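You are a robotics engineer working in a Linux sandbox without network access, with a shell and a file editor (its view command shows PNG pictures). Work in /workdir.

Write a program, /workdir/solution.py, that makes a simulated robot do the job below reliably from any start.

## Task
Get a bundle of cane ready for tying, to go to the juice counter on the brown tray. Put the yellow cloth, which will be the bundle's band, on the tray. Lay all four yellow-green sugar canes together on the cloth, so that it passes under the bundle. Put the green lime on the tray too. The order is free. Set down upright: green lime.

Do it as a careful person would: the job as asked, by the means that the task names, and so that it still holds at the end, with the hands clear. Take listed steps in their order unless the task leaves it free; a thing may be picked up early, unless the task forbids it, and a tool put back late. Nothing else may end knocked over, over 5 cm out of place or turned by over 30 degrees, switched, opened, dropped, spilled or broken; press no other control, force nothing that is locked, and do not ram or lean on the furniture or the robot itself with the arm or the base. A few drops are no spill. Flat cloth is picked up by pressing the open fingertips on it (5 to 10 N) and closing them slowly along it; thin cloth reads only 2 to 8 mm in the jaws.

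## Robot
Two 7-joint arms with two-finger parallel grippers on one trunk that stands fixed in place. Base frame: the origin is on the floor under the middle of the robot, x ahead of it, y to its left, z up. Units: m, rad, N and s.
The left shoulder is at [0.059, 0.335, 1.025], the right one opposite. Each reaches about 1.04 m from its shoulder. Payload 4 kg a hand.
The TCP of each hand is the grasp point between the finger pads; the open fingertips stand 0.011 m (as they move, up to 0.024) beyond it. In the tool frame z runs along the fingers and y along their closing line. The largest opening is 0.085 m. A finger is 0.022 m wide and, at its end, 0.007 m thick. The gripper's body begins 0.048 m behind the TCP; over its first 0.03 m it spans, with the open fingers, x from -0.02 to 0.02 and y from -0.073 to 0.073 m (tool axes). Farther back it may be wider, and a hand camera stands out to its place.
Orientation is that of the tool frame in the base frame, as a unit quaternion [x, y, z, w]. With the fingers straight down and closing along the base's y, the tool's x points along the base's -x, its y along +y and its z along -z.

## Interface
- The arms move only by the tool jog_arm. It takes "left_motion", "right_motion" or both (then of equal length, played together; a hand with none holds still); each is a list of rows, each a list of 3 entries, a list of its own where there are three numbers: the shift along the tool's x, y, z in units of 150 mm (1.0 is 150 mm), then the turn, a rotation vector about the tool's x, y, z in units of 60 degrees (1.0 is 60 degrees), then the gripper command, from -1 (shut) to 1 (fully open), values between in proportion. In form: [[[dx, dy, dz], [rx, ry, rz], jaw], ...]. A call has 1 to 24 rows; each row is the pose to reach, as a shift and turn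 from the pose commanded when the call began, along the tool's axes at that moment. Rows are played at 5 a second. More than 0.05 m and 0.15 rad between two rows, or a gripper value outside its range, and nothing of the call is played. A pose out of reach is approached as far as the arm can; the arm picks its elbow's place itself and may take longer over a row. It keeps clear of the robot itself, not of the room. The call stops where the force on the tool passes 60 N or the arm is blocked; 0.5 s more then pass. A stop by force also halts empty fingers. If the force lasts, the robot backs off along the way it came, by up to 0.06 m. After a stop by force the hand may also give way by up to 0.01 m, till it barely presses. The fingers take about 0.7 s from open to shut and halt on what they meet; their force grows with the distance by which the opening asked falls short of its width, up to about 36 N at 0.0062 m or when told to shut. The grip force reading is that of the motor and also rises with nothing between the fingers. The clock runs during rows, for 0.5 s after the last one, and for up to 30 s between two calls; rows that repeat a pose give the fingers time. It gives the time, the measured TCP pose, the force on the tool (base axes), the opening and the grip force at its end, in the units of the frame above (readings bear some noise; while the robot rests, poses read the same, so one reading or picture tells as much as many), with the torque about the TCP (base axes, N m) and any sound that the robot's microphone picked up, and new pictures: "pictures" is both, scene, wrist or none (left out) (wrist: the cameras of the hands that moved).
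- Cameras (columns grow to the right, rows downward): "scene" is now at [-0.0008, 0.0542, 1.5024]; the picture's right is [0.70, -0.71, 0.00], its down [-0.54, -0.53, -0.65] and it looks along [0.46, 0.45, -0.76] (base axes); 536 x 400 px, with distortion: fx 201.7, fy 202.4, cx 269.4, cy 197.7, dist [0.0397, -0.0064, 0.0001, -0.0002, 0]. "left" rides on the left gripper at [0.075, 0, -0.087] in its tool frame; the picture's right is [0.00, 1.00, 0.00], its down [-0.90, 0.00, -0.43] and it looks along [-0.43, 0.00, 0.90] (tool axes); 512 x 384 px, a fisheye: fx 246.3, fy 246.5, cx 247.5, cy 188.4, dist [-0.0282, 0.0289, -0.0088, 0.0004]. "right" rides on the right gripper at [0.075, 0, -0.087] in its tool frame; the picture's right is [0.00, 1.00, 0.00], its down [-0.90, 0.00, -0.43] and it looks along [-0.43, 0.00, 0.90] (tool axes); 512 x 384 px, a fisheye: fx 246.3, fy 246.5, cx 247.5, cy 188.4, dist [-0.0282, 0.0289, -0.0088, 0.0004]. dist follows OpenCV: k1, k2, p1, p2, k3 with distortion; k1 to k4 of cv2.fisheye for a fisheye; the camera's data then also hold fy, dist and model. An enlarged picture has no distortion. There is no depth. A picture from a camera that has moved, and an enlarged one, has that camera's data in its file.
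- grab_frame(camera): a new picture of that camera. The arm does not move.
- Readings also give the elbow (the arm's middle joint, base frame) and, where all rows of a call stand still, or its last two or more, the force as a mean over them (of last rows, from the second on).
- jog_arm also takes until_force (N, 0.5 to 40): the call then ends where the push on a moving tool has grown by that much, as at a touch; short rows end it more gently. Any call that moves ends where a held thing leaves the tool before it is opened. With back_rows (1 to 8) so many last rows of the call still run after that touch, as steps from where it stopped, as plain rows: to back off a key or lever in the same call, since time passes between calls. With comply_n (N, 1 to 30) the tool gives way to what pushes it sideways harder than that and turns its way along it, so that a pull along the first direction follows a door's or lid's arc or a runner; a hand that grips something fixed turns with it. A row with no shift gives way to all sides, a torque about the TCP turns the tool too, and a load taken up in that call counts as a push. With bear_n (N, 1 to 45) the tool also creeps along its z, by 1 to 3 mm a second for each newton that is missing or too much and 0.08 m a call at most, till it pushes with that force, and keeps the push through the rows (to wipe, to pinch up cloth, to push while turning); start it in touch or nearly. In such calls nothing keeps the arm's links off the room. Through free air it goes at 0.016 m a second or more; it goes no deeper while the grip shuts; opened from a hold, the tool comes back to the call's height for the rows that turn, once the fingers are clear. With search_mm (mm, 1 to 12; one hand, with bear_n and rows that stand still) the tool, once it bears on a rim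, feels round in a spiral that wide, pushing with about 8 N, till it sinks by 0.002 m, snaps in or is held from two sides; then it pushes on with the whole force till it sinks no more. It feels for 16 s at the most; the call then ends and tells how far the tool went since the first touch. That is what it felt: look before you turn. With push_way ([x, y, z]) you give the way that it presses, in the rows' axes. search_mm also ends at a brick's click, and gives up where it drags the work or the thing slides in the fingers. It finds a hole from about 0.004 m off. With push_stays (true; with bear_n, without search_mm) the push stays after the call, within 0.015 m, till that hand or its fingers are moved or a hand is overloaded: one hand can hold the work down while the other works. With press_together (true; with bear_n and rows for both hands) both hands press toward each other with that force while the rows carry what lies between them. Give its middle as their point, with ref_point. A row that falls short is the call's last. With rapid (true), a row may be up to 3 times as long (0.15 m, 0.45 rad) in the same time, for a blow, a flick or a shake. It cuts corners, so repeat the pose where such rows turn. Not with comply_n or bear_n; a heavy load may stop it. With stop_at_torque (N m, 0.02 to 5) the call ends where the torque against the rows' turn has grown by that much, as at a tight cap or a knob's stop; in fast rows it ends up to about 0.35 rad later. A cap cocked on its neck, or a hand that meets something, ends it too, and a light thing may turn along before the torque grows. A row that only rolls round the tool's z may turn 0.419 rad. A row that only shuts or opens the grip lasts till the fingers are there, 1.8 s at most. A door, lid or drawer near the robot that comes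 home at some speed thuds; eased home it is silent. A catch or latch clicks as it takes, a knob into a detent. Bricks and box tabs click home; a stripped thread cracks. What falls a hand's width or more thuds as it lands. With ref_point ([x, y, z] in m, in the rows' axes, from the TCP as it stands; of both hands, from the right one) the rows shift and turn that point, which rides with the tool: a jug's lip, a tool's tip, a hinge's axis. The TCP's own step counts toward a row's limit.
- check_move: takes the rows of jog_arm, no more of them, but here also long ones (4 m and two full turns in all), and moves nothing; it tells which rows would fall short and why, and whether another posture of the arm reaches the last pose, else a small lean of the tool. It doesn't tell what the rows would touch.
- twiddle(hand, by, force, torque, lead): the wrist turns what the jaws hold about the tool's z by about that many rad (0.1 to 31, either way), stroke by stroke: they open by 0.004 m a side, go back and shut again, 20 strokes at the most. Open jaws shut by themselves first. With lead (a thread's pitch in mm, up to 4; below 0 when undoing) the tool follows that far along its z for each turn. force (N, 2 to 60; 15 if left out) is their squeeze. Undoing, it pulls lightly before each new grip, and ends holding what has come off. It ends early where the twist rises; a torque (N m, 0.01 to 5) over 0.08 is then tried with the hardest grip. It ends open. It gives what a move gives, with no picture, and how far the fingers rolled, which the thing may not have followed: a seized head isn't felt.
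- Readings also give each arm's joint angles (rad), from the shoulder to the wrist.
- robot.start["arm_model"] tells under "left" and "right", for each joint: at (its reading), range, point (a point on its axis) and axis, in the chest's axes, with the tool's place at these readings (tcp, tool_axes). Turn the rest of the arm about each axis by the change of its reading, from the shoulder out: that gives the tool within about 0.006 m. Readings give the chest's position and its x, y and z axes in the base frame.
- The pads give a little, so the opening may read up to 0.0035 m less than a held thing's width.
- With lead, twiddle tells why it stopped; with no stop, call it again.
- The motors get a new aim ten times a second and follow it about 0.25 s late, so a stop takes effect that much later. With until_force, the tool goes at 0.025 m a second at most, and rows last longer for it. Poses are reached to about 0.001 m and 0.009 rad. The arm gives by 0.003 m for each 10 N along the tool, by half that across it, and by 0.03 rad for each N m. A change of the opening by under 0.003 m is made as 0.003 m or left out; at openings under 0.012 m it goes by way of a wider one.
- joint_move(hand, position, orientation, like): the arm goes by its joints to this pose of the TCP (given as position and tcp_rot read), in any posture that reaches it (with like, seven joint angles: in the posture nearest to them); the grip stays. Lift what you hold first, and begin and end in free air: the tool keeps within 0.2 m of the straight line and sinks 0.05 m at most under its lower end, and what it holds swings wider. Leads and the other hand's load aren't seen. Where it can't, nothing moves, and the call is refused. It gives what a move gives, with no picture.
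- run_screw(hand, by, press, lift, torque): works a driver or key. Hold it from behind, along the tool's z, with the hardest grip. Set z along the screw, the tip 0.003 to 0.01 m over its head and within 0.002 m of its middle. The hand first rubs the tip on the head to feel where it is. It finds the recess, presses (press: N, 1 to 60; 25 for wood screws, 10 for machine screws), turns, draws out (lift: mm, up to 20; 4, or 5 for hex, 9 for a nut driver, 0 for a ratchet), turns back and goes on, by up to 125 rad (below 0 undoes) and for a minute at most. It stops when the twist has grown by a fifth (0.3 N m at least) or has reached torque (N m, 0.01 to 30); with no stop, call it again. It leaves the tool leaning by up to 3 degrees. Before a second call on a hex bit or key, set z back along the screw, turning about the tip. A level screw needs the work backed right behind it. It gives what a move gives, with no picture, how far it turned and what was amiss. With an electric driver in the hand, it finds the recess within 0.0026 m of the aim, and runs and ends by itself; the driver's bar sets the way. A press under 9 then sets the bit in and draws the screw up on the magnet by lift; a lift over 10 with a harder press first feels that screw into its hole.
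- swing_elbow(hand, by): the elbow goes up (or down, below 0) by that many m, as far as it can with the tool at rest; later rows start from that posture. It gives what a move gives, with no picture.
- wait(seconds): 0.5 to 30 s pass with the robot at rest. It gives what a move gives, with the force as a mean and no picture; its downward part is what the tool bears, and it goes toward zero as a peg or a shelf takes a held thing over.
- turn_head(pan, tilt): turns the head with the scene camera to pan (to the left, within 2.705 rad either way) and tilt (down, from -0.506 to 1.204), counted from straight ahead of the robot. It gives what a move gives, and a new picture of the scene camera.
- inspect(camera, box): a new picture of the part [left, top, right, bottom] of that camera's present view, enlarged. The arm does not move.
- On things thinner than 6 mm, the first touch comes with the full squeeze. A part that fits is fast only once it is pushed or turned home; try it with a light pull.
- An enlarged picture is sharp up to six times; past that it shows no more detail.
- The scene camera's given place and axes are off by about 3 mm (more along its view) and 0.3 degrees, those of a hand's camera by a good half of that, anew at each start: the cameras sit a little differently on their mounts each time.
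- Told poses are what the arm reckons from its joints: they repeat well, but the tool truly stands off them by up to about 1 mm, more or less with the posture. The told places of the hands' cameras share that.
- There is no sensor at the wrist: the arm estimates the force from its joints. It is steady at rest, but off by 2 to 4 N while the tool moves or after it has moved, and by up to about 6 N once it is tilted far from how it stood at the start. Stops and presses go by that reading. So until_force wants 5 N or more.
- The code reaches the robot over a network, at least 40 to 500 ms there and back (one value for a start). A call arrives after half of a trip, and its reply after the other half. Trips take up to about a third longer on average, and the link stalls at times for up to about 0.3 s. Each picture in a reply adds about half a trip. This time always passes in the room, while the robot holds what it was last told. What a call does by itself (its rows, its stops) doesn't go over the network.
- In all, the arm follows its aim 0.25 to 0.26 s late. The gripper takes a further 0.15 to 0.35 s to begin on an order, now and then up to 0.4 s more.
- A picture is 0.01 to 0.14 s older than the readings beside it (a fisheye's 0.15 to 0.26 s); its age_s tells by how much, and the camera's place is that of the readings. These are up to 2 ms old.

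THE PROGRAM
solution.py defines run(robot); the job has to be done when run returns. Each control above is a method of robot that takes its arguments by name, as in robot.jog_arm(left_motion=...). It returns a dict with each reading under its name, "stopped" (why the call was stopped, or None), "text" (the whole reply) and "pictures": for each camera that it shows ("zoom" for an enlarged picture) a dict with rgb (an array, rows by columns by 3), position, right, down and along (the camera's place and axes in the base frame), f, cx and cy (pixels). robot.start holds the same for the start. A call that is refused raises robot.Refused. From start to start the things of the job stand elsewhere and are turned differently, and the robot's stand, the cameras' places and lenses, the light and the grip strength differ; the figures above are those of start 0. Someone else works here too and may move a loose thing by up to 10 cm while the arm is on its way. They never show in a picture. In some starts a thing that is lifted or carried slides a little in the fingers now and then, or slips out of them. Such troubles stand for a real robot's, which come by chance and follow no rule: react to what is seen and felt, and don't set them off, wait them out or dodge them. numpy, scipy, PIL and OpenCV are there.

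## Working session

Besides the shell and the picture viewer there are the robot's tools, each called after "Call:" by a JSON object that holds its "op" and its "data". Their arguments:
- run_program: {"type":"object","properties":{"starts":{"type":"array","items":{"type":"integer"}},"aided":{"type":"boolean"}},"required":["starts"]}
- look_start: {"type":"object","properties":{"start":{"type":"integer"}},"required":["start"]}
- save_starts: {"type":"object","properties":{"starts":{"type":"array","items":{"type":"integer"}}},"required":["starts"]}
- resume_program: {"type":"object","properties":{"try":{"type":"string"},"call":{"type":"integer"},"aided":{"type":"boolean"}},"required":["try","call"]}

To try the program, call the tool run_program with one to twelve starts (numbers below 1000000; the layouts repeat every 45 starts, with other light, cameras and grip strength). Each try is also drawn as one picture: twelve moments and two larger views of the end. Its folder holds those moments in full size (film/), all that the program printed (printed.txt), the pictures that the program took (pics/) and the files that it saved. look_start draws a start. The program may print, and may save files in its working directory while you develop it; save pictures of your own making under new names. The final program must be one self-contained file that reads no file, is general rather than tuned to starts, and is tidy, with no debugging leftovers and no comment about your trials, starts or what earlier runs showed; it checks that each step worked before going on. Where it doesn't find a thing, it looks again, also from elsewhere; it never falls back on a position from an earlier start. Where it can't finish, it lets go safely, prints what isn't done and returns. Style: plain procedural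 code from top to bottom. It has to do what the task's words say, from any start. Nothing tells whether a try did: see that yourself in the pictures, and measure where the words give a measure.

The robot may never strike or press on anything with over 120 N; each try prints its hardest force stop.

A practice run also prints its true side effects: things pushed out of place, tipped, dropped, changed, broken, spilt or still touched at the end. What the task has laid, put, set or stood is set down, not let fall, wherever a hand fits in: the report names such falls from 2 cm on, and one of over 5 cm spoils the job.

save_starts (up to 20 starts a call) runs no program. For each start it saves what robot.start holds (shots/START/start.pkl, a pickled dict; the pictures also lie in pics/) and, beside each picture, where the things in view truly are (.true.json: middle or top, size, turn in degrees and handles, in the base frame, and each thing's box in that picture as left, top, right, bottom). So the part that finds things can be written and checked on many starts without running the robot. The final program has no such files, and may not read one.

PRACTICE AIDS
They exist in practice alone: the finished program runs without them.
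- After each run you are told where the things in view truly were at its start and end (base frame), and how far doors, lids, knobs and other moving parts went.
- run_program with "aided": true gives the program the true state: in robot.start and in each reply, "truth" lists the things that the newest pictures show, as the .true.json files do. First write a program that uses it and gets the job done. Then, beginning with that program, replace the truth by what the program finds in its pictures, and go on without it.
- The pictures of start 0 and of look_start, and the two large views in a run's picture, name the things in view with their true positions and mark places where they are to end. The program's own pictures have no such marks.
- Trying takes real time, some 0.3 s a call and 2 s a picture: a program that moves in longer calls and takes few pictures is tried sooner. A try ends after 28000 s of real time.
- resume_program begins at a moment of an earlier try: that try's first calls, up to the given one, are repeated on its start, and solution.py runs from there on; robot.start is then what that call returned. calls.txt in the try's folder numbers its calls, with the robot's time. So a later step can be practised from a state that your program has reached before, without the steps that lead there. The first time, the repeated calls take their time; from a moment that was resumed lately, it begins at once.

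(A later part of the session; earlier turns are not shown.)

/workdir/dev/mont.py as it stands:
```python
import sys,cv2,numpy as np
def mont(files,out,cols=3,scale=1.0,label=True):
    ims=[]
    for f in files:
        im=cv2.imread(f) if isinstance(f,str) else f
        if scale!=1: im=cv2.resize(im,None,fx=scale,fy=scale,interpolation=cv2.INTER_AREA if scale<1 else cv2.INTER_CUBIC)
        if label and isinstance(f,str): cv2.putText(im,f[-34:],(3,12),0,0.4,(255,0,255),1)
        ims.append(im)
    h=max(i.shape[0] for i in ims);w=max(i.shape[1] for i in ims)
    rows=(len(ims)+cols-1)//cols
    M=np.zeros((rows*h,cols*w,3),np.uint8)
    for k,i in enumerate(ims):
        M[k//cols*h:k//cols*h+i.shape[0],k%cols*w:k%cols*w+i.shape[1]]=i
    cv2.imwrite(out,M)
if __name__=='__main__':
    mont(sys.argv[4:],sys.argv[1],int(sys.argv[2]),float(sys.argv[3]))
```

View /tmp/a.png

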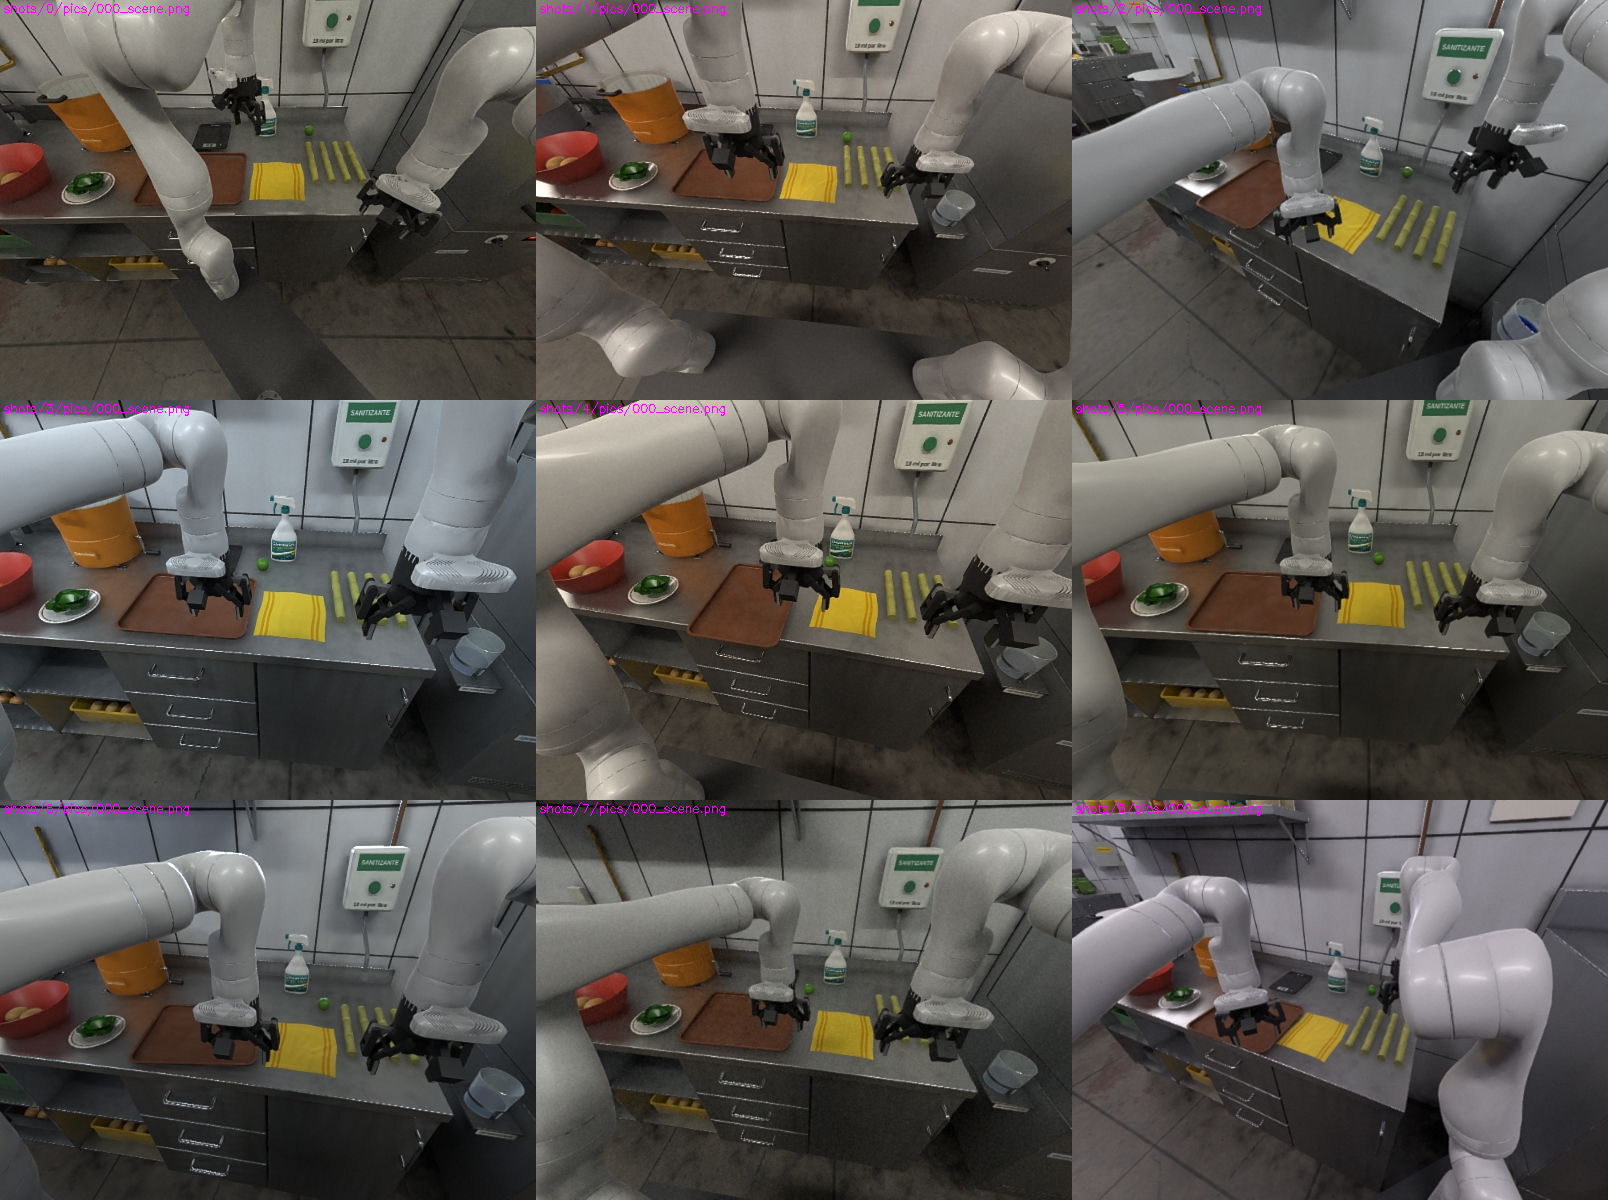

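View /tmp/b.png

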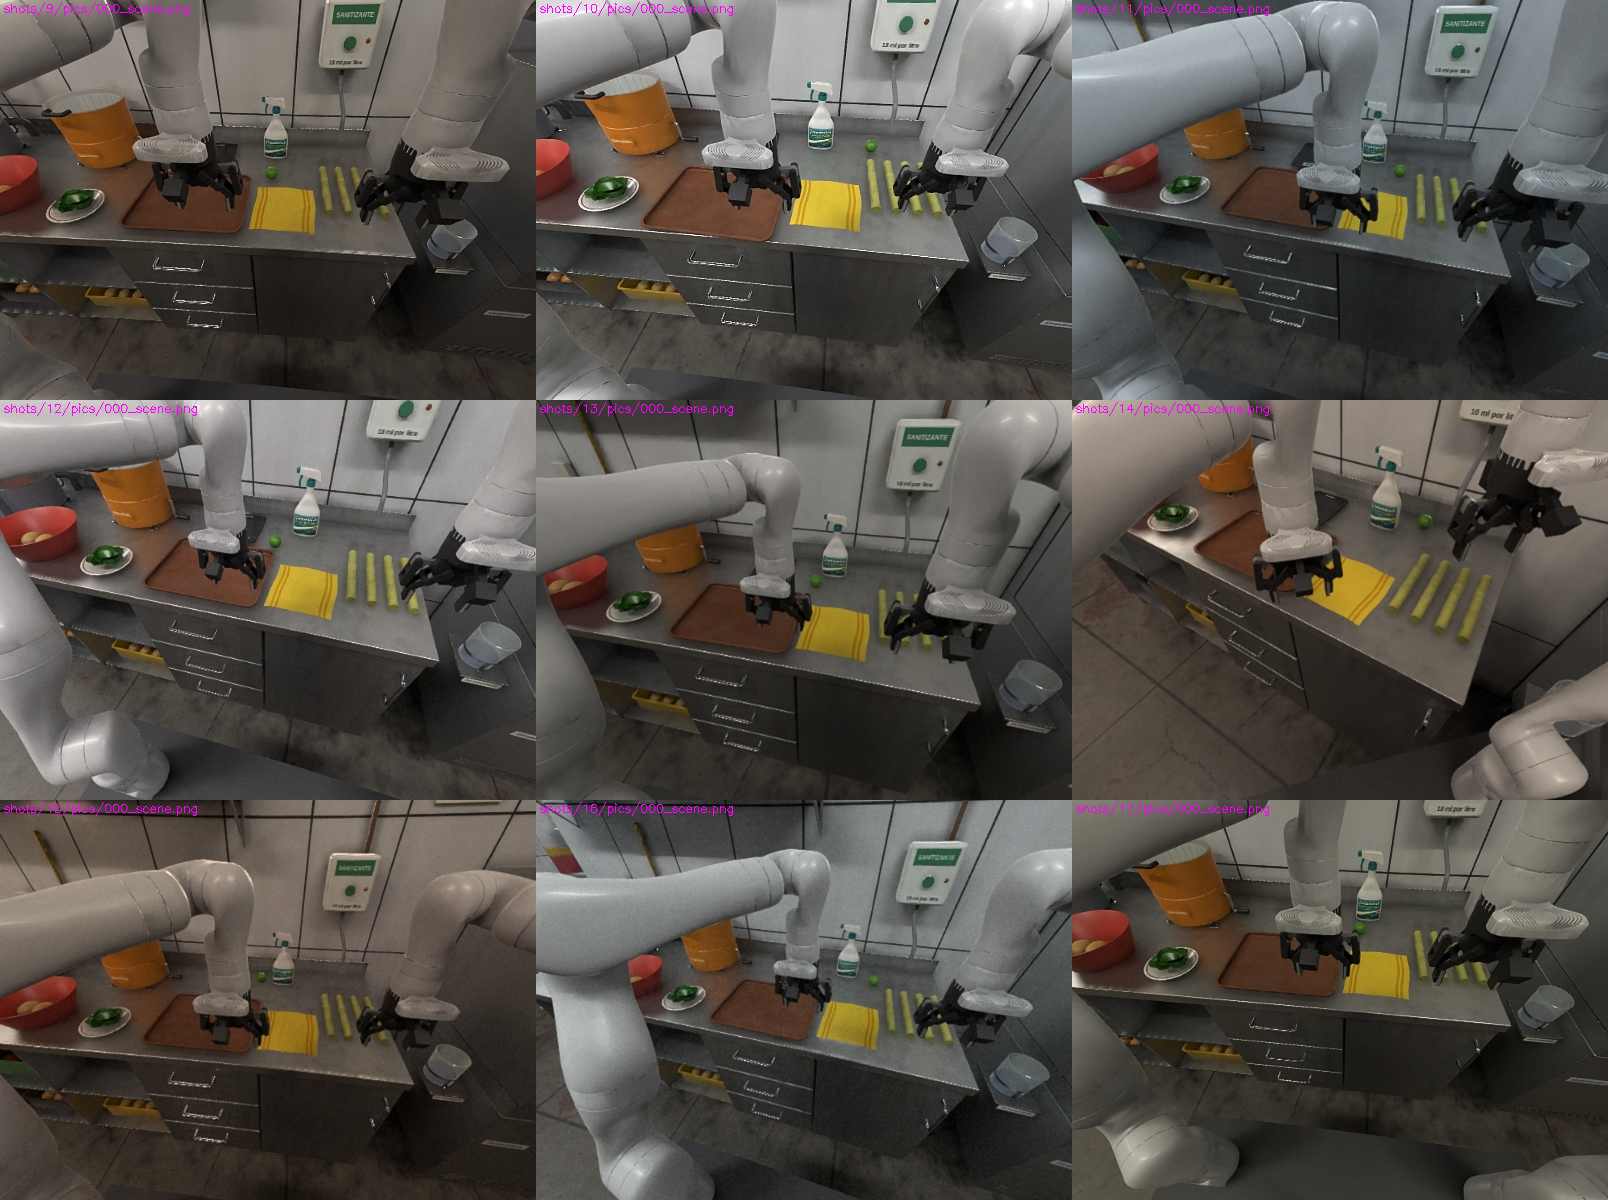

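```bash
cd /workdir; cat > dev/lib.py <<'E'
import numpy as np, cv2
from scipy.spatial.transform import Rotation as Rot
UP=np.array([0,0,1.0])
S={'jaw':{'left':0.085,'right':0.085}}
def note(r):
    if 'left_position' in r: S['r']=r
    return r
def pose(h):
    r=S['r']; return np.array(r[h+'_position'],float), Rot.from_quat(r[h+'_tcp_rot']).as_matrix()
def frame(yaw,tilt,roll=0.0):
    """fingers lean outward by tilt toward heading yaw; camera on the far/top side"""
    R0=np.array([[1,0,0],[0,-1,0],[0,0,-1.0]])
    return Rot.from_euler('z',yaw).as_matrix()@Rot.from_euler('y',-tilt).as_matrix()@R0@Rot.from_euler('z',roll).as_matrix()
def jawcmd(w): return float(np.clip(w/0.085*2-1,-1,1))
def row(p0,R0,p,R,w):
    return [(R0.T@(p-p0)/0.15).tolist(),(Rot.from_matrix(R0.T@R).as_rotvec()/np.radians(60)).tolist(),jawcmd(w)]
def move(robot,h,p,R=None,w=None,step=0.04,turn=0.13,pics='none',hold=0,**kw):
    p=np.array(p,float)
    p0,R0=pose(h)
    if R is None: R=R0
    if w is not None: S['jaw'][h]=w
    rv=Rot.from_matrix(R0.T@R).as_rotvec()
    n=int(max(1,np.ceil(np.linalg.norm(p-p0)/step),np.ceil(np.linalg.norm(rv)/turn)))
    pts=[(p0+(p-p0)*k/n,R0@Rot.from_rotvec(rv*k/n).as_matrix()) for k in range(1,n+1)]+[(p,R)]*hold
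    while pts:
        a,A=pose(h); part,pts=pts[:20],pts[20:]
        r=note(robot.jog_arm(**{h+'_motion':[row(a,A,q,Q,S['jaw'][h]) for q,Q in part]},pictures=pics if not pts else 'none',**kw))
        if r['stopped']: print('stopped',r['stopped']); break
    return r
def grip(robot,h,w,n=1,**kw):
    w0=S['jaw'][h]; S['jaw'][h]=w
    kw.setdefault('pictures','none')
    return note(robot.jog_arm(**{h+'_motion':[[[0,0,0],[0,0,0],jawcmd(w0+(w-w0)*(k+1)/n)] for k in range(n)]},**kw))
def show(h,tag=''):
    r=S['r']; p,R=pose(h)
    print(tag,'t',r['t'],h,p.round(4),'z',R[:,2].round(2),'x',R[:,0].round(2),'F',r[h+'_ft_force'],'open',r[h+'_opening'],'gf',r[h+'_grip_force'],'q',r[h+'_joint angles'],'el',r[h+'_elbow'],r['stopped'])
def project(pic,P):
    d=np.asarray(P,float)-pic['position']
    x,y,z=d@pic['right'],d@pic['down'],d@pic['along']
    k=pic.get('dist'); f=pic['f']; fy=pic.get('fy',f)
    if pic.get('model')=='fisheye':
        r=np.hypot(x,y)+1e-12; t=np.arctan2(r,z); t2=t*t
        s=t*(1+t2*(k[0]+t2*(k[1]+t2*(k[2]+t2*k[3]))))/r; a,b=x*s,y*s; ok=t<1.2
    else:
        zz=np.maximum(z,1e-6); a,b=x/zz,y/zz; r2=a*a+b*b; ok=(z>0)&(r2<3.2)
        if k is not None and len(k):
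            s=1+r2*(k[0]+r2*(k[1]+r2*k[4]))
            a,b=a*s+2*k[2]*a*b+k[3]*(r2+2*a*a),b*s+k[2]*(r2+2*b*b)+2*k[3]*a*b
    return np.where(ok,f*a+pic['cx'],-1e4),np.where(ok,fy*b+pic['cy'],-1e4)
def zoom(robot,cam,pic,P,size):
    P=np.array(P,float); u,v=project(pic,P); s=pic['f']*size/np.linalg.norm(P-pic['position'])/2
    H,W=pic['rgb'].shape[:2]
    box=[int(max(0,u-s*4/3)),int(max(0,v-s)),int(min(W,u+s*4/3)),int(min(H,v+s))]
    return robot.inspect(camera=cam,box=box)
def truth(r,name): return [t for t in r.get('truth',[]) if name in t['name']]
E
cat > dev/e1.py <<'E'
def run(robot):
    note(robot.start); print(robot.start.keys()); print(robot.start['truth'] if 'truth' in robot.start else None)
    for h,p,yaw in (('right',[0.45,-0.55,1.15],-0.5),('left',[0.45,0.65,1.15],0.6)):
        r=note(robot.joint_move(hand=h,position=p,orientation=Rot.from_matrix(frame(yaw,0.4)).as_quat().tolist())); show(h)
    print(r['text'])
    r=note(robot.turn_head(pan=0.05,tilt=0.7)); pic=r['pictures']['scene']
    z=zoom(robot,'scene',pic,[0.75,0.05,0.9],0.7); print(z.keys(),z['text'],{k:(v if k!='rgb' else v.shape) for k,v in z['pictures']['zoom'].items()})
    lime=np.array([0.95,0.126,0.926])
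    R=frame(-0.23,np.radians(50))
    r=move(robot,'left',lime-R[:,2]*0.1+UP*0.08,R,pics='both'); show('left')
    zoom(robot,'left',r['pictures']['left'],lime,0.08)
    zoom(robot,'scene',r['pictures']['scene'],lime,0.15)
    R=frame(0,np.radians(25))
    r=move(robot,'left',[0.66,0.34,1.1],R,pics='both'); show('left')
    zoom(robot,'left',r['pictures']['left'],[0.6,0.18,0.9],0.2)
    r=move(robot,'right',[0.74,-0.25,1.03],R,pics='both'); show('right')
    zoom(robot,'right',r['pictures']['right'],[0.8,-0.25,0.9],0.3)
    print(r['truth'])
E
cat dev/lib.py dev/e1.py > solution.py
```

```text
(no output)
```

Call:
{"op": "run_program", "data": {"starts": [3], "aided": true}}

```text
start 3: the program ran to its end; ended at 29 s after 11 calls; force stops 0; side effects: none; picture: runs/004_start3/film.png
truly, at the start (base frame, m): yellow wiping cloth middle [0.697, -0.002, 0.901], its own corners [[0.586, 0.112, 0.901], [0.581, -0.106, 0.902], [0.801, -0.112, 0.901], [0.806, 0.106, 0.902]], 100% lying open; tray1 top [0.71, 0.34, 0.904], turned 180.0 degrees; sugar cane middle [0.8, -0.16, 0.914], turned -90.0 degrees; sugar cane middle [0.8, -0.225, 0.914], turned -90.0 degrees; sugar cane middle [0.8, -0.29, 0.914], turned -90.0 degrees; sugar cane middle [0.8, -0.35, 0.914], turned -90.0 degrees; green lime middle [0.95, 0.126, 0.926], turned 107.0 degrees; serving tray middle [0.71, 0.34, 0.909], turned 180.0 degrees
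truly, at the end (base frame, m): yellow wiping cloth middle [0.697, -0.002, 0.901], its own corners [[0.586, 0.112, 0.901], [0.581, -0.106, 0.902], [0.801, -0.112, 0.901], [0.806, 0.106, 0.902]], 100% lying open; tray1 top [0.71, 0.34, 0.904], turned 180.0 degrees; sugar cane middle [0.8, -0.16, 0.914], turned -90.0 degrees; sugar cane middle [0.8, -0.225, 0.914], turned -90.0 degrees; sugar cane middle [0.8, -0.29, 0.914], turned -90.0 degrees; sugar cane middle [0.8, -0.35, 0.914], turned -90.0 degrees; green lime middle [0.95, 0.126, 0.926], turned 107.0 degrees; serving tray middle [0.71, 0.34, 0.909], turned 180.0 degrees; kitchen scale tare button middle [0.919, 0.265, 0.919], slid to -0.0 (shut 0.0, open 0.002); vegetable bench top drawer middle [0.716, 0.35, 0.717], slid to 0.0 (shut 0.0, open 0.432); kitchen scale middle [1.005, 0.32, 0.909], turned -90.0 degrees; washed lettuce middle [0.645, 0.73, 0.93], turned -109.0 degrees; spray bottle middle [1.045, 0.05, 1.035], turned -90.0 degrees; side plate middle [0.645, 0.73, 0.91], turned 27.0 degrees
truly, parts that move: spray bottle trigger turns from 0 (shut) to 20 (open) degrees: -0 at the start, -0 to -0 on the way, -0 at the end; kitchen scale tare button slides from 0 (shut) to 2 (open) mm: -0 at the start, -0 to -0 on the way, -0 at the end; vegetable bench top drawer slides from 0 (shut) to 432 (open) mm: 0 at the start, 0 to 0 on the way, 0 at the end
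open 0.0853 gf 0.1 q [0.016, 0.379, 0.063, 1.307, -0.047, 1.018, 0.058] el [0.216, 0.333, 1.416] None
 t 28.5 right [ 0.7396 -0.2514  1.0315] z [ 0.42  0.   -0.91] x [ 0.91 -0.    0.42] F [-0.2, 1.3, 0.4] open 0.0853 gf 0.0 q [0.072, 0.63, -0.134, 1.117, 0.175, 0.974, -0.23] el [0.3068, -0.318, 1.3651] None
[{'name': 'yellow wiping cloth', 'centre': [0.697, -0.002, 0.901], 'corners': [[0.801, -0.112, 0.901], [0.806, 0.106, 0.902], [0.586, 0.112, 0.901], [0.581, -0.106, 0.902]], 'top_z': 0.902, 'own_corners': [[0.586, 0.112, 0.901], [0.581, -0.106, 0.902], [0.801, -0.112, 0.901], [0.806, 0.106, 0.902]], 'lies_open': 1.0}, {'name': 'tray1', 'top': [0.71, 0.34, 0.904], 'size': [0.294, 0.394], 'yaw': 180.0}, {'name': 'sugar cane', 'centre': [0.8, -0.16, 0.914], 'size': [0.031, 0.031, 0.26], 'yaw': -90.0, 'tilt': 90, 'foot_top_z': [0.894, 0.935]}, {'name': 'sugar cane', 'centre': [0.8, -0.225, 0.914], 'size': [0.031, 0.031, 0.26], 'yaw': -90.0, 'tilt': 90, 'foot_top_z': [0.894, 0.935]}, {'name': 'sugar cane', 'centre': [0.8, -0.29, 0.914], 'size': [0.031, 0.031, 0.26], 'yaw': -90.0, 'tilt': 90, 'foot_top_z': [0.894, 0.935]}, {'name': 'sugar cane', 'centre': [0.8, -0.35, 0.914], 'size': [0.031, 0.031, 0.26], 'yaw': -90.0, 'tilt': 90, 'foot_top_z': [0.894, 0.935]}, {'name': 'green lime', 'centre': [0.95, 0.126, 0.926], 'size': [0.052, 0.052, 0.052], 'yaw': 107.0, 'tilt': 0, 'foot_top_z': [0.9, 0.952]}, {'name': 'serving tray', 'centre': [0.71, 0.34, 0.909], 'size': [0.3, 0.4, 0.018], 'yaw': 180.0, 'tilt': 0, 'foot_top_z': [0.9, 0.918]}, {'name': 'kitchen scale tare button', 'centre': [0.919, 0.265, 0.919], 'handles': [[0.919, 0.265, 0.921]], 'moves': 'slides', 'axis': [0.0, 0.0, -1.0], 'now': -0.0, 'shut_open': [0.0, 0.002]}, {'name': 'vegetable bench top drawer', 'centre': [0.716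, 0.35, 0.717], 'handles': [[0.488, 0.35, 0.79]], 'moves': 'slides', 'axis': [-1.0, 0.0, 0.0], 'now': 0.0, 'shut_open': [0.0, 0.432]}, {'name': 'kitchen scale', 'centre': [1.005, 0.32, 0.909], 'size': [0.17, 0.22, 0.018], 'yaw': -90.0, 'tilt': 0, 'foot_top_z': [0.9, 0.918]}, {'name': 'washed lettuce', 'centre': [0.645, 0.73, 0.93], 'size': [0.104, 0.104, 0.042], 'yaw': -109.0, 'tilt': 0, 'foot_top_z': [0.909, 0.951]}, {'name': 'spray bottle', 'centre': [1.045, 0.05, 1.035], 'size': [0.111, 0.058, 0.27], 'yaw': -90.0, 'tilt': 0, 'foot_top_z': [0.9, 1.17]}, {'name': 'side plate', 'centre': [0.645, 0.73, 0.91], 'size': [0.17, 0.17, 0.02], 'yaw': 27.0, 'tilt': 0, 'foot_top_z': [0.9, 0.92]}]
```

```bash
cd /workdir; ls runs/004_start3 runs/004_start3/pics; cat runs/004_start3/calls.txt; grep -v "^\[{" runs/004_start3/printed.txt | cut -c1-600 | head -50; python3 dev/mont.py /tmp/a.png 3 1 $(ls runs/004_start3/pics/*.png | grep -v 000_ | head -12)
```

```text
runs/004_start3:
calls.txt
film
film.png
pics
printed.txt
solution.py

runs/004_start3/pics:
000_left.json
000_left.png
000_right.json
000_right.png
000_scene.json
000_scene.png
005_scene.json
005_scene.png
006_zoom.json
006_zoom.png
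007_left.json
007_left.png
007_scene.json
007_scene.png
008_zoom.json
008_zoom.png
009_zoom.json
009_zoom.png
010_left.json
010_left.png
010_scene.json
010_scene.png
011_zoom.json
011_zoom.png
012_right.json
012_right.png
012_scene.json
012_scene.png
013_zoom.json
013_zoom.png
1 8.2 s joint_move
2 15.7 s joint_move
3 16.8 s turn_head
4 16.9 s inspect
5 21.7 s jog_arm
6 21.8 s inspect
7 21.9 s inspect
8 24.8 s jog_arm
9 24.9 s inspect
10 28.5 s jog_arm
11 28.6 s inspect
dict_keys(['stopped', 'text', 't', 'left_position', 'left_tcp_rot', 'left_ft_force', 'left_torque', 'left_opening', 'left_grip_force', 'left_joint angles', 'left_elbow', 'right_position', 'right_tcp_rot', 'right_ft_force', 'right_torque', 'right_opening', 'right_grip_force', 'right_joint angles', 'right_elbow', 'chest position', 'chest axes', 'head pan, tilt', 'truth', 'pictures', 'arm_model'])
 t 8.2 right [ 0.4497 -0.5505  1.1498] z [ 0.34 -0.19 -0.92] x [ 0.81 -0.44  0.39] F [0.9, 0.2, -0.7] open 0.0853 gf 0.1 q [-0.337, 0.026, 0.194, 1.58, -0.016, 1.136, 0.033] el [0.0691, -0.339, 1.4452] None
 t 15.7 left [0.4501 0.6501 1.15  ] z [ 0.32  0.22 -0.92] x [0.76 0.52 0.39] F [0.3, -1.1, 0.7] open 0.0853 gf 0.2 q [-0.454, 0.166, 0.325, 1.426, -0.122, 1.164, 0.187] el [0.1219, 0.366, 1.4391] None
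t: 15.7
left_position: [0.4501, 0.6501, 1.15]
left_tcp_rot: [0.936, 0.291, 0.189, -0.06]
left_ft_force: [0.3, -1.1, 0.7]
left_torque: [0.31, 0.14, 0.1]
left_opening: 0.0853
left_grip_force: 0.2
left_joint angles: [-0.454, 0.166, 0.325, 1.426, -0.122, 1.164, 0.187]
left_elbow: [0.1219, 0.366, 1.4391]
right_position: [0.45, -0.55, 1.1497]
right_tcp_rot: [0.95, -0.242, 0.193, 0.05]
right_ft_force: [0.4, -0.1, 0.4]
right_torque: [0.16, 0.11, 0.04]
right_opening: 0.0853
right_grip_force: 0.0
right_joint angles: [-0.335, 0.024, 0.194, 1.581, -0.016, 1.134, 0.031]
right_elbow: [0.0691, -0.339, 1.4452]
chest position: [0.0002, -0.0001, 1.0246]
chest axes: [[1.0, 0.0, 0.0], [0.0, 1.0, 0.0], [0.0, 0.0, 1.0]]
head pan, tilt: [0.105, 0.689]
dict_keys(['stopped', 'text', '2.02 times; it has an f, cx and cy of its own', 'truth', 'pictures']) 2.02 times; it has an f, cx and cy of its own {'position': array([0.0288, 0.0044, 1.516 ]), 'right': array([ 0.0511, -0.9987,  0.    ]), 'down': array([-0.6437, -0.0329, -0.7645]), 'along': array([ 0.7636,  0.039 , -0.6446]), 'f': 541.3, 'cx': 274.5, 'cy': 195.2, 'age_s': 0.019, 'rgb': (396, 536, 3)}
 t 21.7 left [0.8746 0.143  1.0717] z [ 0.75 -0.18 -0.64] x [ 0.62 -0.15  0.77] F [-0.4, -1.5, 0.6] open 0.0853 gf 0.2 q [0.225, 0.759, 0.01, 1.004, -0.03, 0.504, 0.028] el [0.3429, 0.27, 1.3298] None
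 t 24.8 left [0.6601 0.3401 1.1   ] z [ 0.43 -0.   -0.9 ] x [ 0.9  -0.    0.43] F [0.1, -0.6, 0.5] open 0.0853 gf 0.1 q [0.016, 0.379, 0.063, 1.307, -0.047, 1.018, 0.058] el [0.216, 0.333, 1.416] None
 t 28.5 right [ 0.7396 -0.2514  1.0315] z [ 0.42  0.   -0.91] x [ 0.91 -0.    0.42] F [-0.2, 1.3, 0.4] open 0.0853 gf 0.0 q [0.072, 0.63, -0.134, 1.117, 0.175, 0.974, -0.23] el [0.3068, -0.318, 1.3651] None
```

View /tmp/a.png

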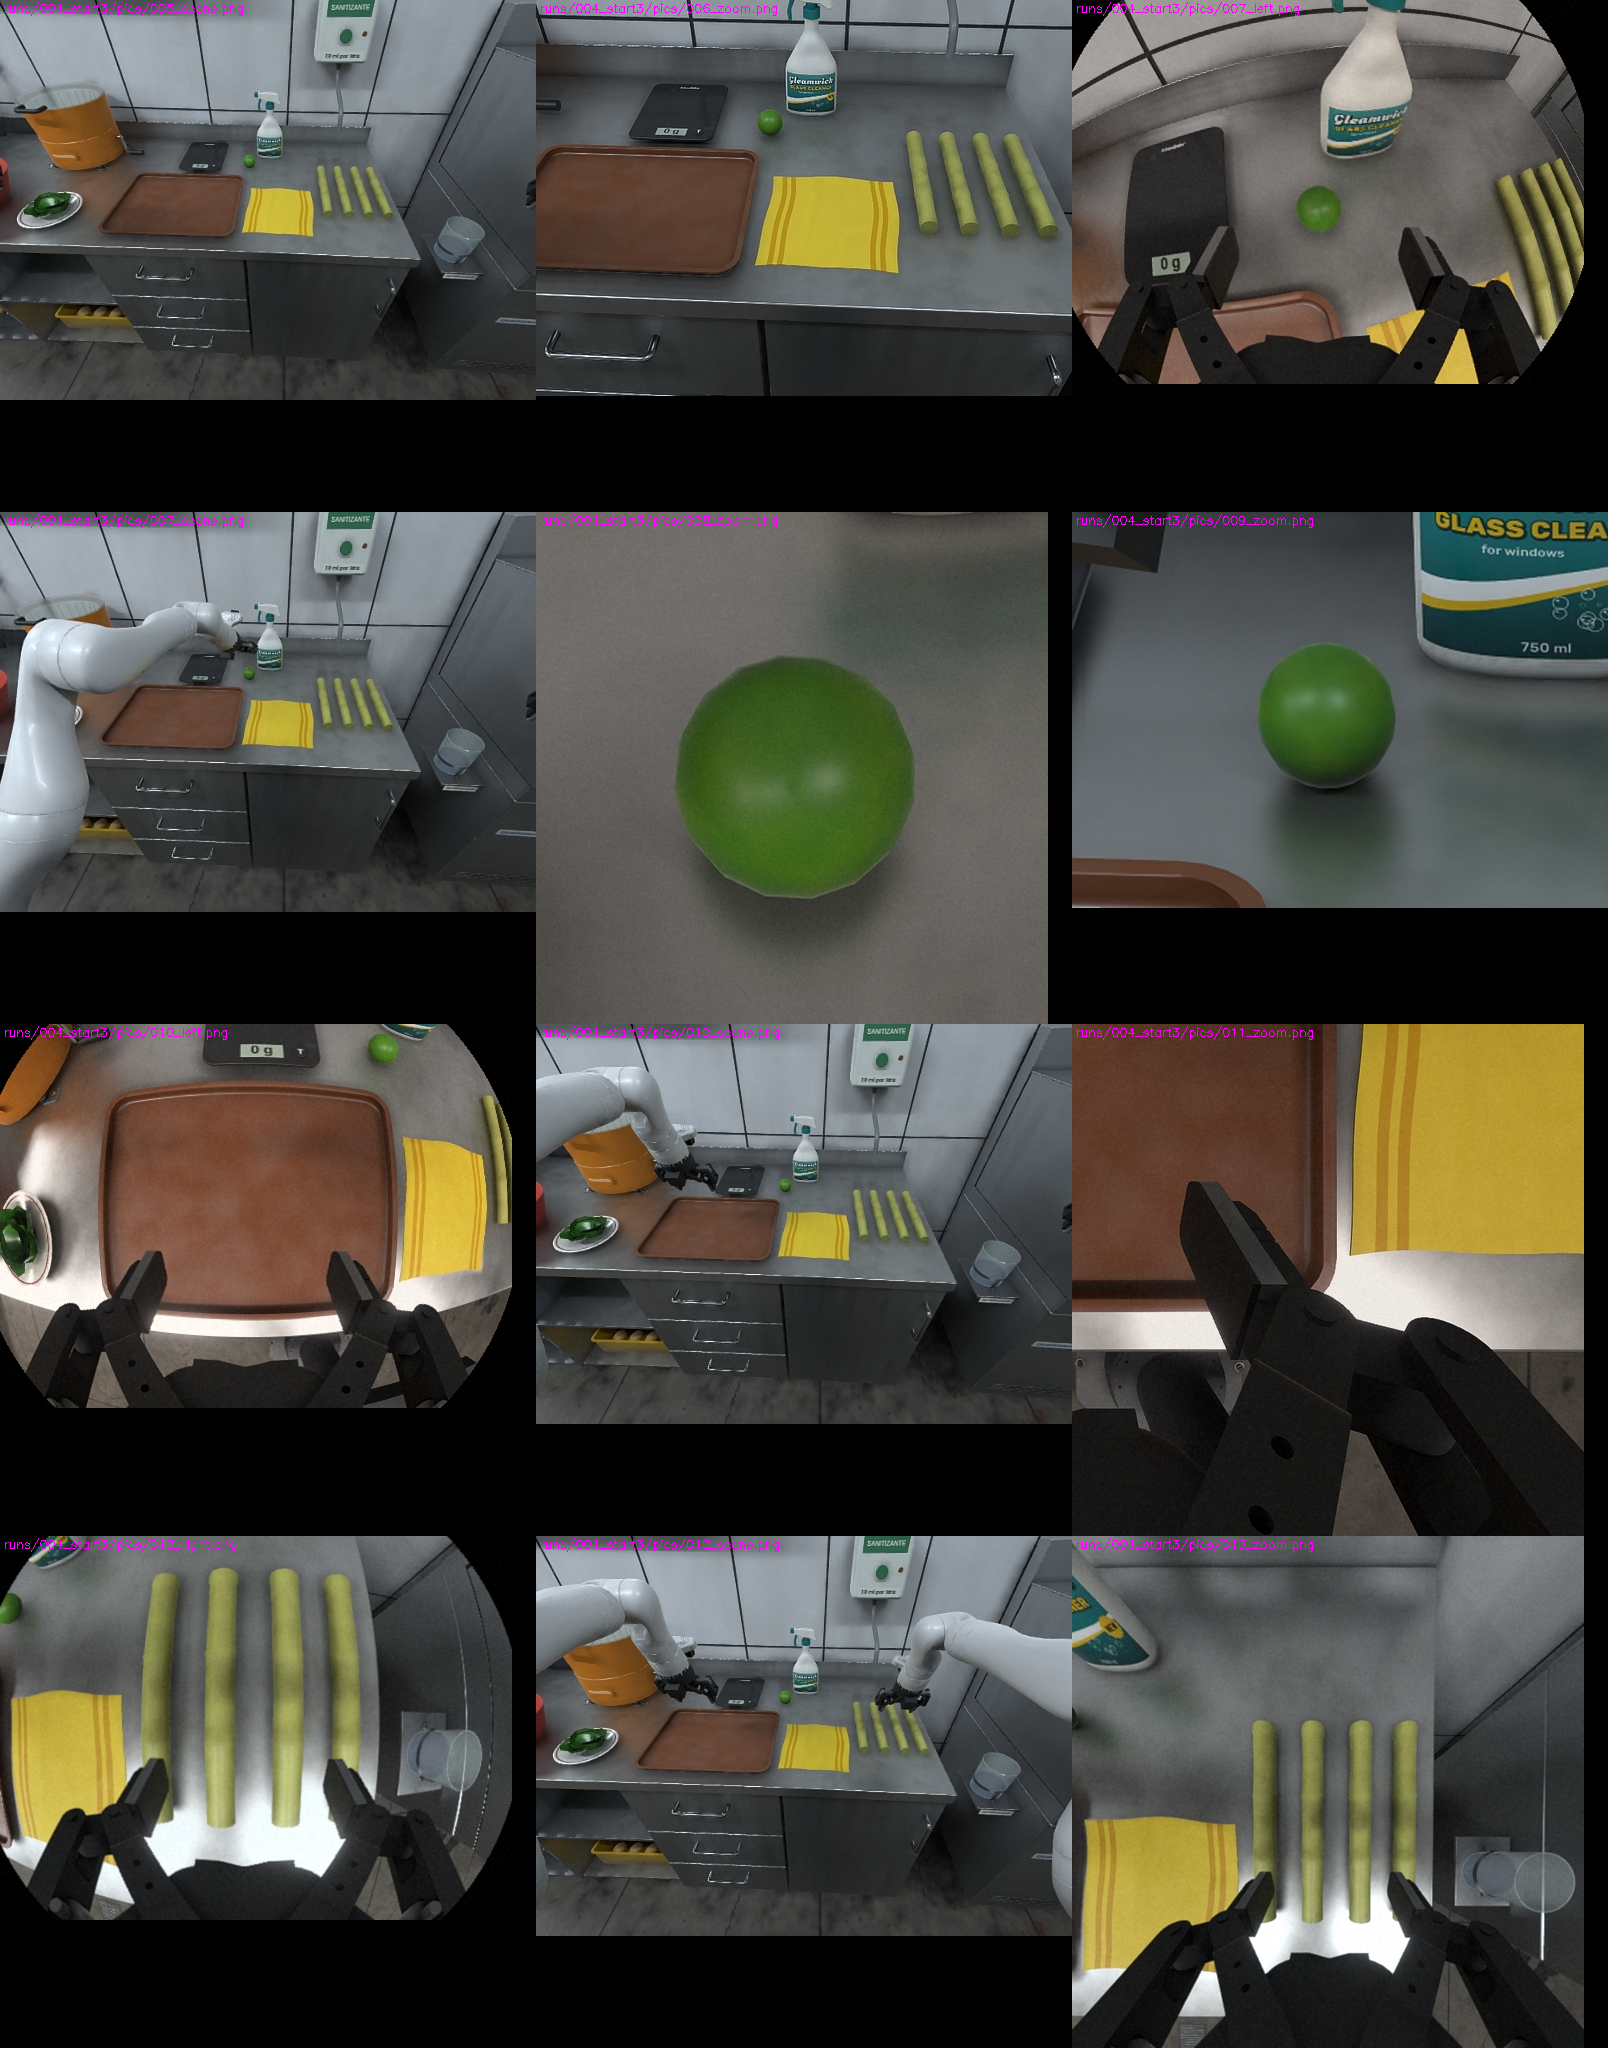

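```bash
cd /workdir; cat > dev/e2.py <<'E'
def cl(r,tag):
    t=truth(r,'cloth')
    if t: print(tag,t[0]['centre'],t[0]['own_corners'],t[0]['top_z'],t[0]['lies_open'])
def run(robot):
    note(robot.start); h='left'
    R=frame(0,np.radians(10))
    move(robot,h,[0.69,0.07,0.96],R,w=0.05); show(h)
    move(robot,h,[0.69,0.07,0.935]); show(h)
    r=move(robot,h,[0.69,0.07,0.905],step=0.004,until_force=5); show(h,'touch')
    r=grip(robot,h,0.0,n=12,bear_n=7,pics=None) if 0 else grip(robot,h,0.0,n=12,bear_n=7,pictures='both'); show(h,'pinch'); cl(r,'pinch'); print(r['text'][-300:])
    r=move(robot,h,pose(h)[0]+UP*0.04,step=0.01,pics='both'); show(h,'lift'); cl(r,'lift')
    r=move(robot,h,pose(h)[0]+[0.01,0.17,0],step=0.02,pics='both'); show(h,'half'); cl(r,'half')
    r=move(robot,h,pose(h)[0]+[0.01,0.19,0],step=0.02,pics='both'); show(h,'over'); cl(r,'over')
    p=pose(h)[0]
    r=move(robot,h,[p[0],p[1]+0.02,0.935],step=0.01,pics='both'); show(h,'down'); cl(r,'down')
    r=grip(robot,h,0.05,n=6); show(h)
    r=move(robot,h,pose(h)[0]+UP*0.15,frame(0,0.44),pics='both'); show(h,'up'); cl(r,'up')
E
cat dev/lib.py dev/e2.py > solution.py
```

```text
(no output)
```

Call:
{"op": "resume_program", "data": {"try": "runs/004_start3", "call": 3, "aided": true}}

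```text
start 3: the program ran to its end; ended at 45 s after 10 calls; force stops 0; side effects: none; picture: runs/005_start3/film.png
truly, at the start (base frame, m): yellow wiping cloth middle [0.697, -0.002, 0.901], its own corners [[0.586, 0.112, 0.901], [0.581, -0.106, 0.902], [0.801, -0.112, 0.901], [0.806, 0.106, 0.902]], 100% lying open; tray1 top [0.71, 0.34, 0.904], turned 180.0 degrees; sugar cane middle [0.8, -0.16, 0.914], turned -90.0 degrees; sugar cane middle [0.8, -0.225, 0.914], turned -90.0 degrees; sugar cane middle [0.8, -0.29, 0.914], turned -90.0 degrees; sugar cane middle [0.8, -0.35, 0.914], turned -90.0 degrees; green lime middle [0.95, 0.126, 0.926], turned 107.0 degrees; serving tray middle [0.71, 0.34, 0.909], turned 180.0 degrees
truly, at the end (base frame, m): yellow wiping cloth middle [0.71, 0.396, 0.908], its own corners [[0.675, 0.426, 0.905], [0.583, 0.318, 0.906], [0.799, 0.282, 0.905], [0.76, 0.409, 0.905]], 81% lying open; tray1 top [0.71, 0.34, 0.904], turned 180.0 degrees; sugar cane middle [0.8, -0.16, 0.914], turned -90.0 degrees; sugar cane middle [0.8, -0.225, 0.914], turned -90.0 degrees; sugar cane middle [0.8, -0.29, 0.914], turned -90.0 degrees; sugar cane middle [0.8, -0.35, 0.914], turned -90.0 degrees; green lime middle [0.95, 0.126, 0.926], turned 107.0 degrees; serving tray middle [0.71, 0.34, 0.909], turned 180.0 degrees; washed lettuce middle [0.645, 0.73, 0.93], turned -109.0 degrees; kitchen scale tare button middle [0.919, 0.265, 0.919], slid to -0.0 (shut 0.0, open 0.002); side plate middle [0.645, 0.73, 0.91], turned 27.0 degrees; salad spinner crank middle [0.995, 0.617, 0.938], turned to 0.0 degrees (shut 0.0, open 360.0); kitchen scale middle [1.005, 0.32, 0.909], turned -90.0 degrees; vegetable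 bench top drawer middle [0.716, 0.35, 0.717], slid to 0.0 (shut 0.0, open 0.432); salad spinner lid middle [0.984, 0.8, 1.156], turned to -0.0 degrees (shut 0.0, open 85.0); salad spinner basket middle [0.995, 0.8, 1.076], turned to 0.0 degrees (shut 0.0, open 360.0)
truly, parts that move: vegetable bench top drawer slides from 0 (shut) to 432 (open) mm: 0 at the start, 0 to 0 on the way, 0 at the end; spray bottle trigger turns from 0 (shut) to 20 (open) degrees: -0 at the start, -0 to -0 on the way, -0 at the end; kitchen scale tare button slides from 0 (shut) to 2 (open) mm: -0 at the start, -0 to -0 on the way, -0 at the end; salad spinner crank turns from 0 (shut) to 360 (open) degrees: 0 at the start, 0 to 0 on the way, 0 at the end; salad spinner lid turns from 0 (shut) to 85 (open) degrees: -0 at the start, -0 to -0 on the way, -0 at the end; salad spinner basket turns from 0 (shut) to 360 (open) degrees: 0 at the start, 0 to 0 on the way, 0 at the end
.8 left [0.6916 0.0708 0.9272] z [ 0.18 -0.   -0.98] x [0.98 0.   0.18] F [-1.2, 1.2, 7.4] open 0.0029 gf 7.2 q [0.428, 0.876, 0.017, 0.895, 0.063, 1.206, -0.435] el [0.356, 0.2011, 1.2943] None
pinch [0.696, 0.019, 0.903] [[0.626, 0.139, 0.901], [0.574, -0.07, 0.902], [0.793, -0.09, 0.901], [0.79, 0.126, 0.901]] 0.92 0.89
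les: [-0.335, 0.024, 0.194, 1.581, -0.016, 1.134, 0.031]
right_elbow: [0.0691, -0.3392, 1.4449]
left joints allow a turn about the tool's z of: [3.84, -2.967]
chest position: [0.0001, -0.0001, 1.0246]
chest axes: [[1.0, 0.0, 0.0001], [0.0, 1.0, 0.0], [-0.0001, 0.0, 1.0]]
head pan, tilt: [0.051, 0.7]
lift t 33.4 left [0.69   0.0711 0.9623] z [ 0.18  0.   -0.98] x [0.98 0.   0.18] F [0.5, -0.6, -0.7] open 0.0023 gf 5.8 q [0.428, 0.859, 0.017, 0.815, 0.059, 1.307, -0.426] el [0.3521, 0.2032, 1.2999] None
lift [0.694, 0.025, 0.913] [[0.644, 0.135, 0.901], [0.573, -0.06, 0.902], [0.792, -0.08, 0.901], [0.764, 0.129, 0.901]] 0.955 0.83
half t 35.9 left [0.7005 0.2409 0.963 ] z [ 0.18  0.   -0.98] x [0.98 0.   0.18] F [-1.2, 0.6, -0.9] open 0.0023 gf 5.7 q [0.145, 0.745, -0.007, 1.038, 0.033, 1.183, -0.159] el [0.343, 0.2939, 1.3339] None
half [0.7, 0.189, 0.918] [[0.667, 0.229, 0.905], [0.571, 0.12, 0.91], [0.787, 0.081, 0.901], [0.748, 0.205, 0.905]] 0.956 0.74
over t 38.5 left [0.7109 0.4308 0.9618] z [ 0.18 -0.   -0.98] x [ 0.98 -0.    0.18] F [0.6, 0.7, 0.5] open 0.0023 gf 6.3 q [-0.183, 0.782, -0.03, 0.972, -0.01, 1.215, 0.168] el [0.35, 0.389, 1.3231] None
over [0.71, 0.381, 0.914] [[0.675, 0.419, 0.905], [0.582, 0.309, 0.906], [0.798, 0.269, 0.905], [0.759, 0.397, 0.905]] 0.955 0.77
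down t 39.9 left [0.711  0.4501 0.9351] z [ 0.18  0.   -0.98] x [0.98 0.   0.18] F [-0.8, 0.8, 0.3] open 0.0023 gf 5.9 q [-0.215, 0.808, -0.031, 1.009, -0.012, 1.154, 0.201] el [0.3561, 0.4001, 1.316] None
down [0.71, 0.394, 0.908] [[0.675, 0.424, 0.905], [0.582, 0.318, 0.906], [0.799, 0.281, 0.905], [0.76, 0.407, 0.905]] 0.928 0.79
 t 43.1 left [0.711  0.4503 0.9354] z [ 0.18  0.   -0.98] x [0.98 0.   0.18] F [0.1, -0.2, 0.8] open 0.0499 gf 0.0 q [-0.215, 0.806, -0.031, 1.009, -0.012, 1.154, 0.201] el [0.3561, 0.4001, 1.316] None
up t 44.5 left [0.7109 0.4511 1.085 ] z [ 0.42  0.   -0.91] x [ 0.91 -0.    0.42] F [0.0, -1.3, 0.1] open 0.0499 gf 0.1 q [-0.267, 0.553, -0.07, 1.075, -0.061, 1.087, 0.234] el [0.2712, 0.393, 1.3829] None
up [0.71, 0.396, 0.908] [[0.675, 0.426, 0.905], [0.583, 0.318, 0.906], [0.799, 0.282, 0.905], [0.76, 0.409, 0.905]] 0.932 0.81
```

```bash
cd /workdir; ls runs/005_start3/pics; head -5 runs/005_start3/printed.txt | cut -c1-300; python3 dev/mont.py /tmp/a.png 3 0.8 $(ls runs/005_start3/pics/*left.png | grep -v 000_ | head -12)
```

```text
005_scene.json
005_scene.png
010_left.json
010_left.png
010_scene.json
010_scene.png
011_left.json
011_left.png
011_scene.json
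011_scene.png
012_left.json
012_left.png
012_scene.json
012_scene.png
013_left.json
013_left.png
013_scene.json
013_scene.png
014_left.json
014_left.png
014_scene.json
014_scene.png
016_left.json
016_left.png
016_scene.json
016_scene.png
 t 20.8 left [0.6895 0.0682 0.9611] z [ 0.18 -0.   -0.98] x [0.98 0.   0.18] F [-1.2, -0.6, 1.1] open 0.0504 gf 0.0 q [0.429, 0.86, 0.016, 0.815, 0.059, 1.304, -0.431] el [0.352, 0.2021, 1.299] None
 t 21.7 left [0.69   0.0708 0.9351] z [ 0.17 -0.   -0.98] x [0.98 0.   0.17] F [-0.3, -1.6, 1.2] open 0.0504 gf 0.1 q [0.426, 0.871, 0.016, 0.878, 0.059, 1.23, -0.431] el [0.3549, 0.2018, 1.2961] None
stopped stopped in row 5 (left hand): the force on the tool changed by as much as was asked; the commanded pose now lies on the row's line, as far along as the tool got
touch t 23.2 left [0.6899 0.0708 0.9244] z [ 0.17 -0.   -0.98] x [0.98 0.   0.17] F [-1.2, -0.2, 2.2] open 0.0504 gf 0.0 q [0.426, 0.878, 0.016, 0.897, 0.061, 1.204, -0.435] el [0.3571, 0.201, 1.2931] stopped in row 5 (left hand): the force on the tool changed by as much as was asked; the commanded 
pinch t 31.8 left [0.6916 0.0708 0.9272] z [ 0.18 -0.   -0.98] x [0.98 0.   0.18] F [-1.2, 1.2, 7.4] open 0.0029 gf 7.2 q [0.428, 0.876, 0.017, 0.895, 0.063, 1.206, -0.435] el [0.356, 0.2011, 1.2943] None
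```

View /tmp/a.png

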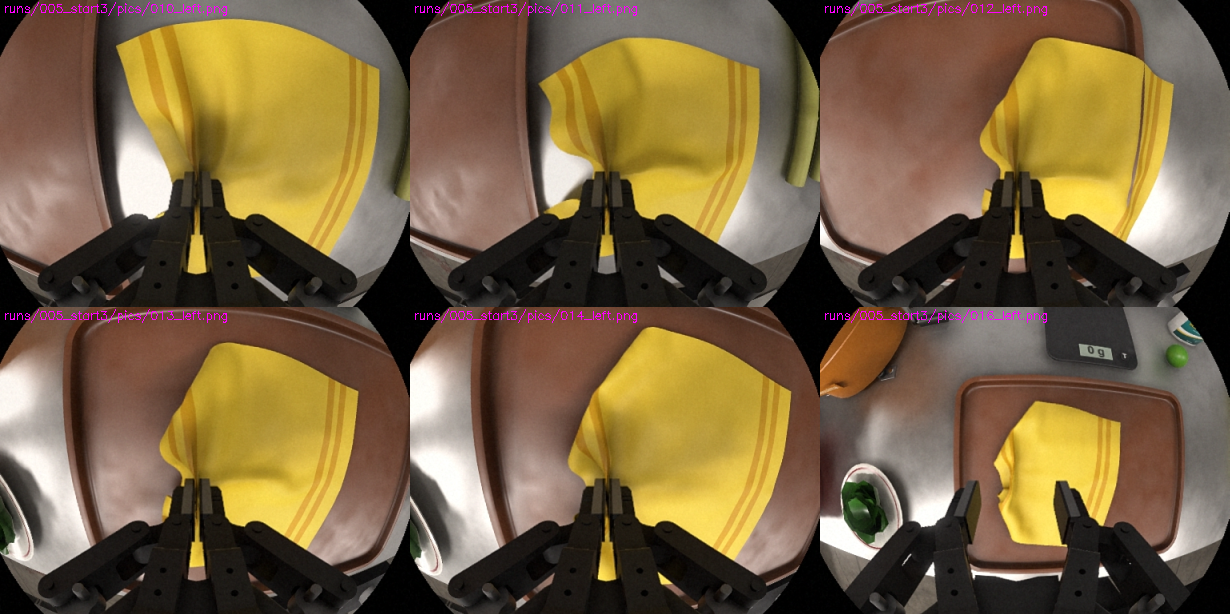

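```bash
cd /workdir; tail -3 runs/005_start3/calls.txt; cat > dev/e3.py <<'E'
def cl(r,tag):
    t=truth(r,'cloth')
    if t: print(tag,t[0]['centre'],t[0]['own_corners'],t[0]['top_z'],t[0]['lies_open'],truth(r,'serving')[0]['centre'] if truth(r,'serving') else '')
def run(robot):
    note(robot.start); h='left'
    R=frame(0,np.radians(10))
    move(robot,h,[0.69,0.325,0.96],R,w=0.0)
    move(robot,h,[0.69,0.325,0.94])
    r=move(robot,h,[0.69,0.325,0.905],step=0.004,until_force=5); show(h,'touch')
    for k in range(3):
        r=move(robot,h,pose(h)[0]+[0,-0.038,0],step=0.006,bear_n=4,pics='wrist'); cl(r,'drag'); print(r['left_position'],r['left_ft_force'])
    r=move(robot,h,pose(h)[0]+UP*0.02)
    r=move(robot,h,[0.66,0.3,1.1],frame(0,0.44),pics='both'); cl(r,'up')
E
cat dev/lib.py dev/e3.py > solution.py
```

```text
11 39.9 s jog_arm
12 43.1 s jog_arm
13 44.5 s jog_arm
```

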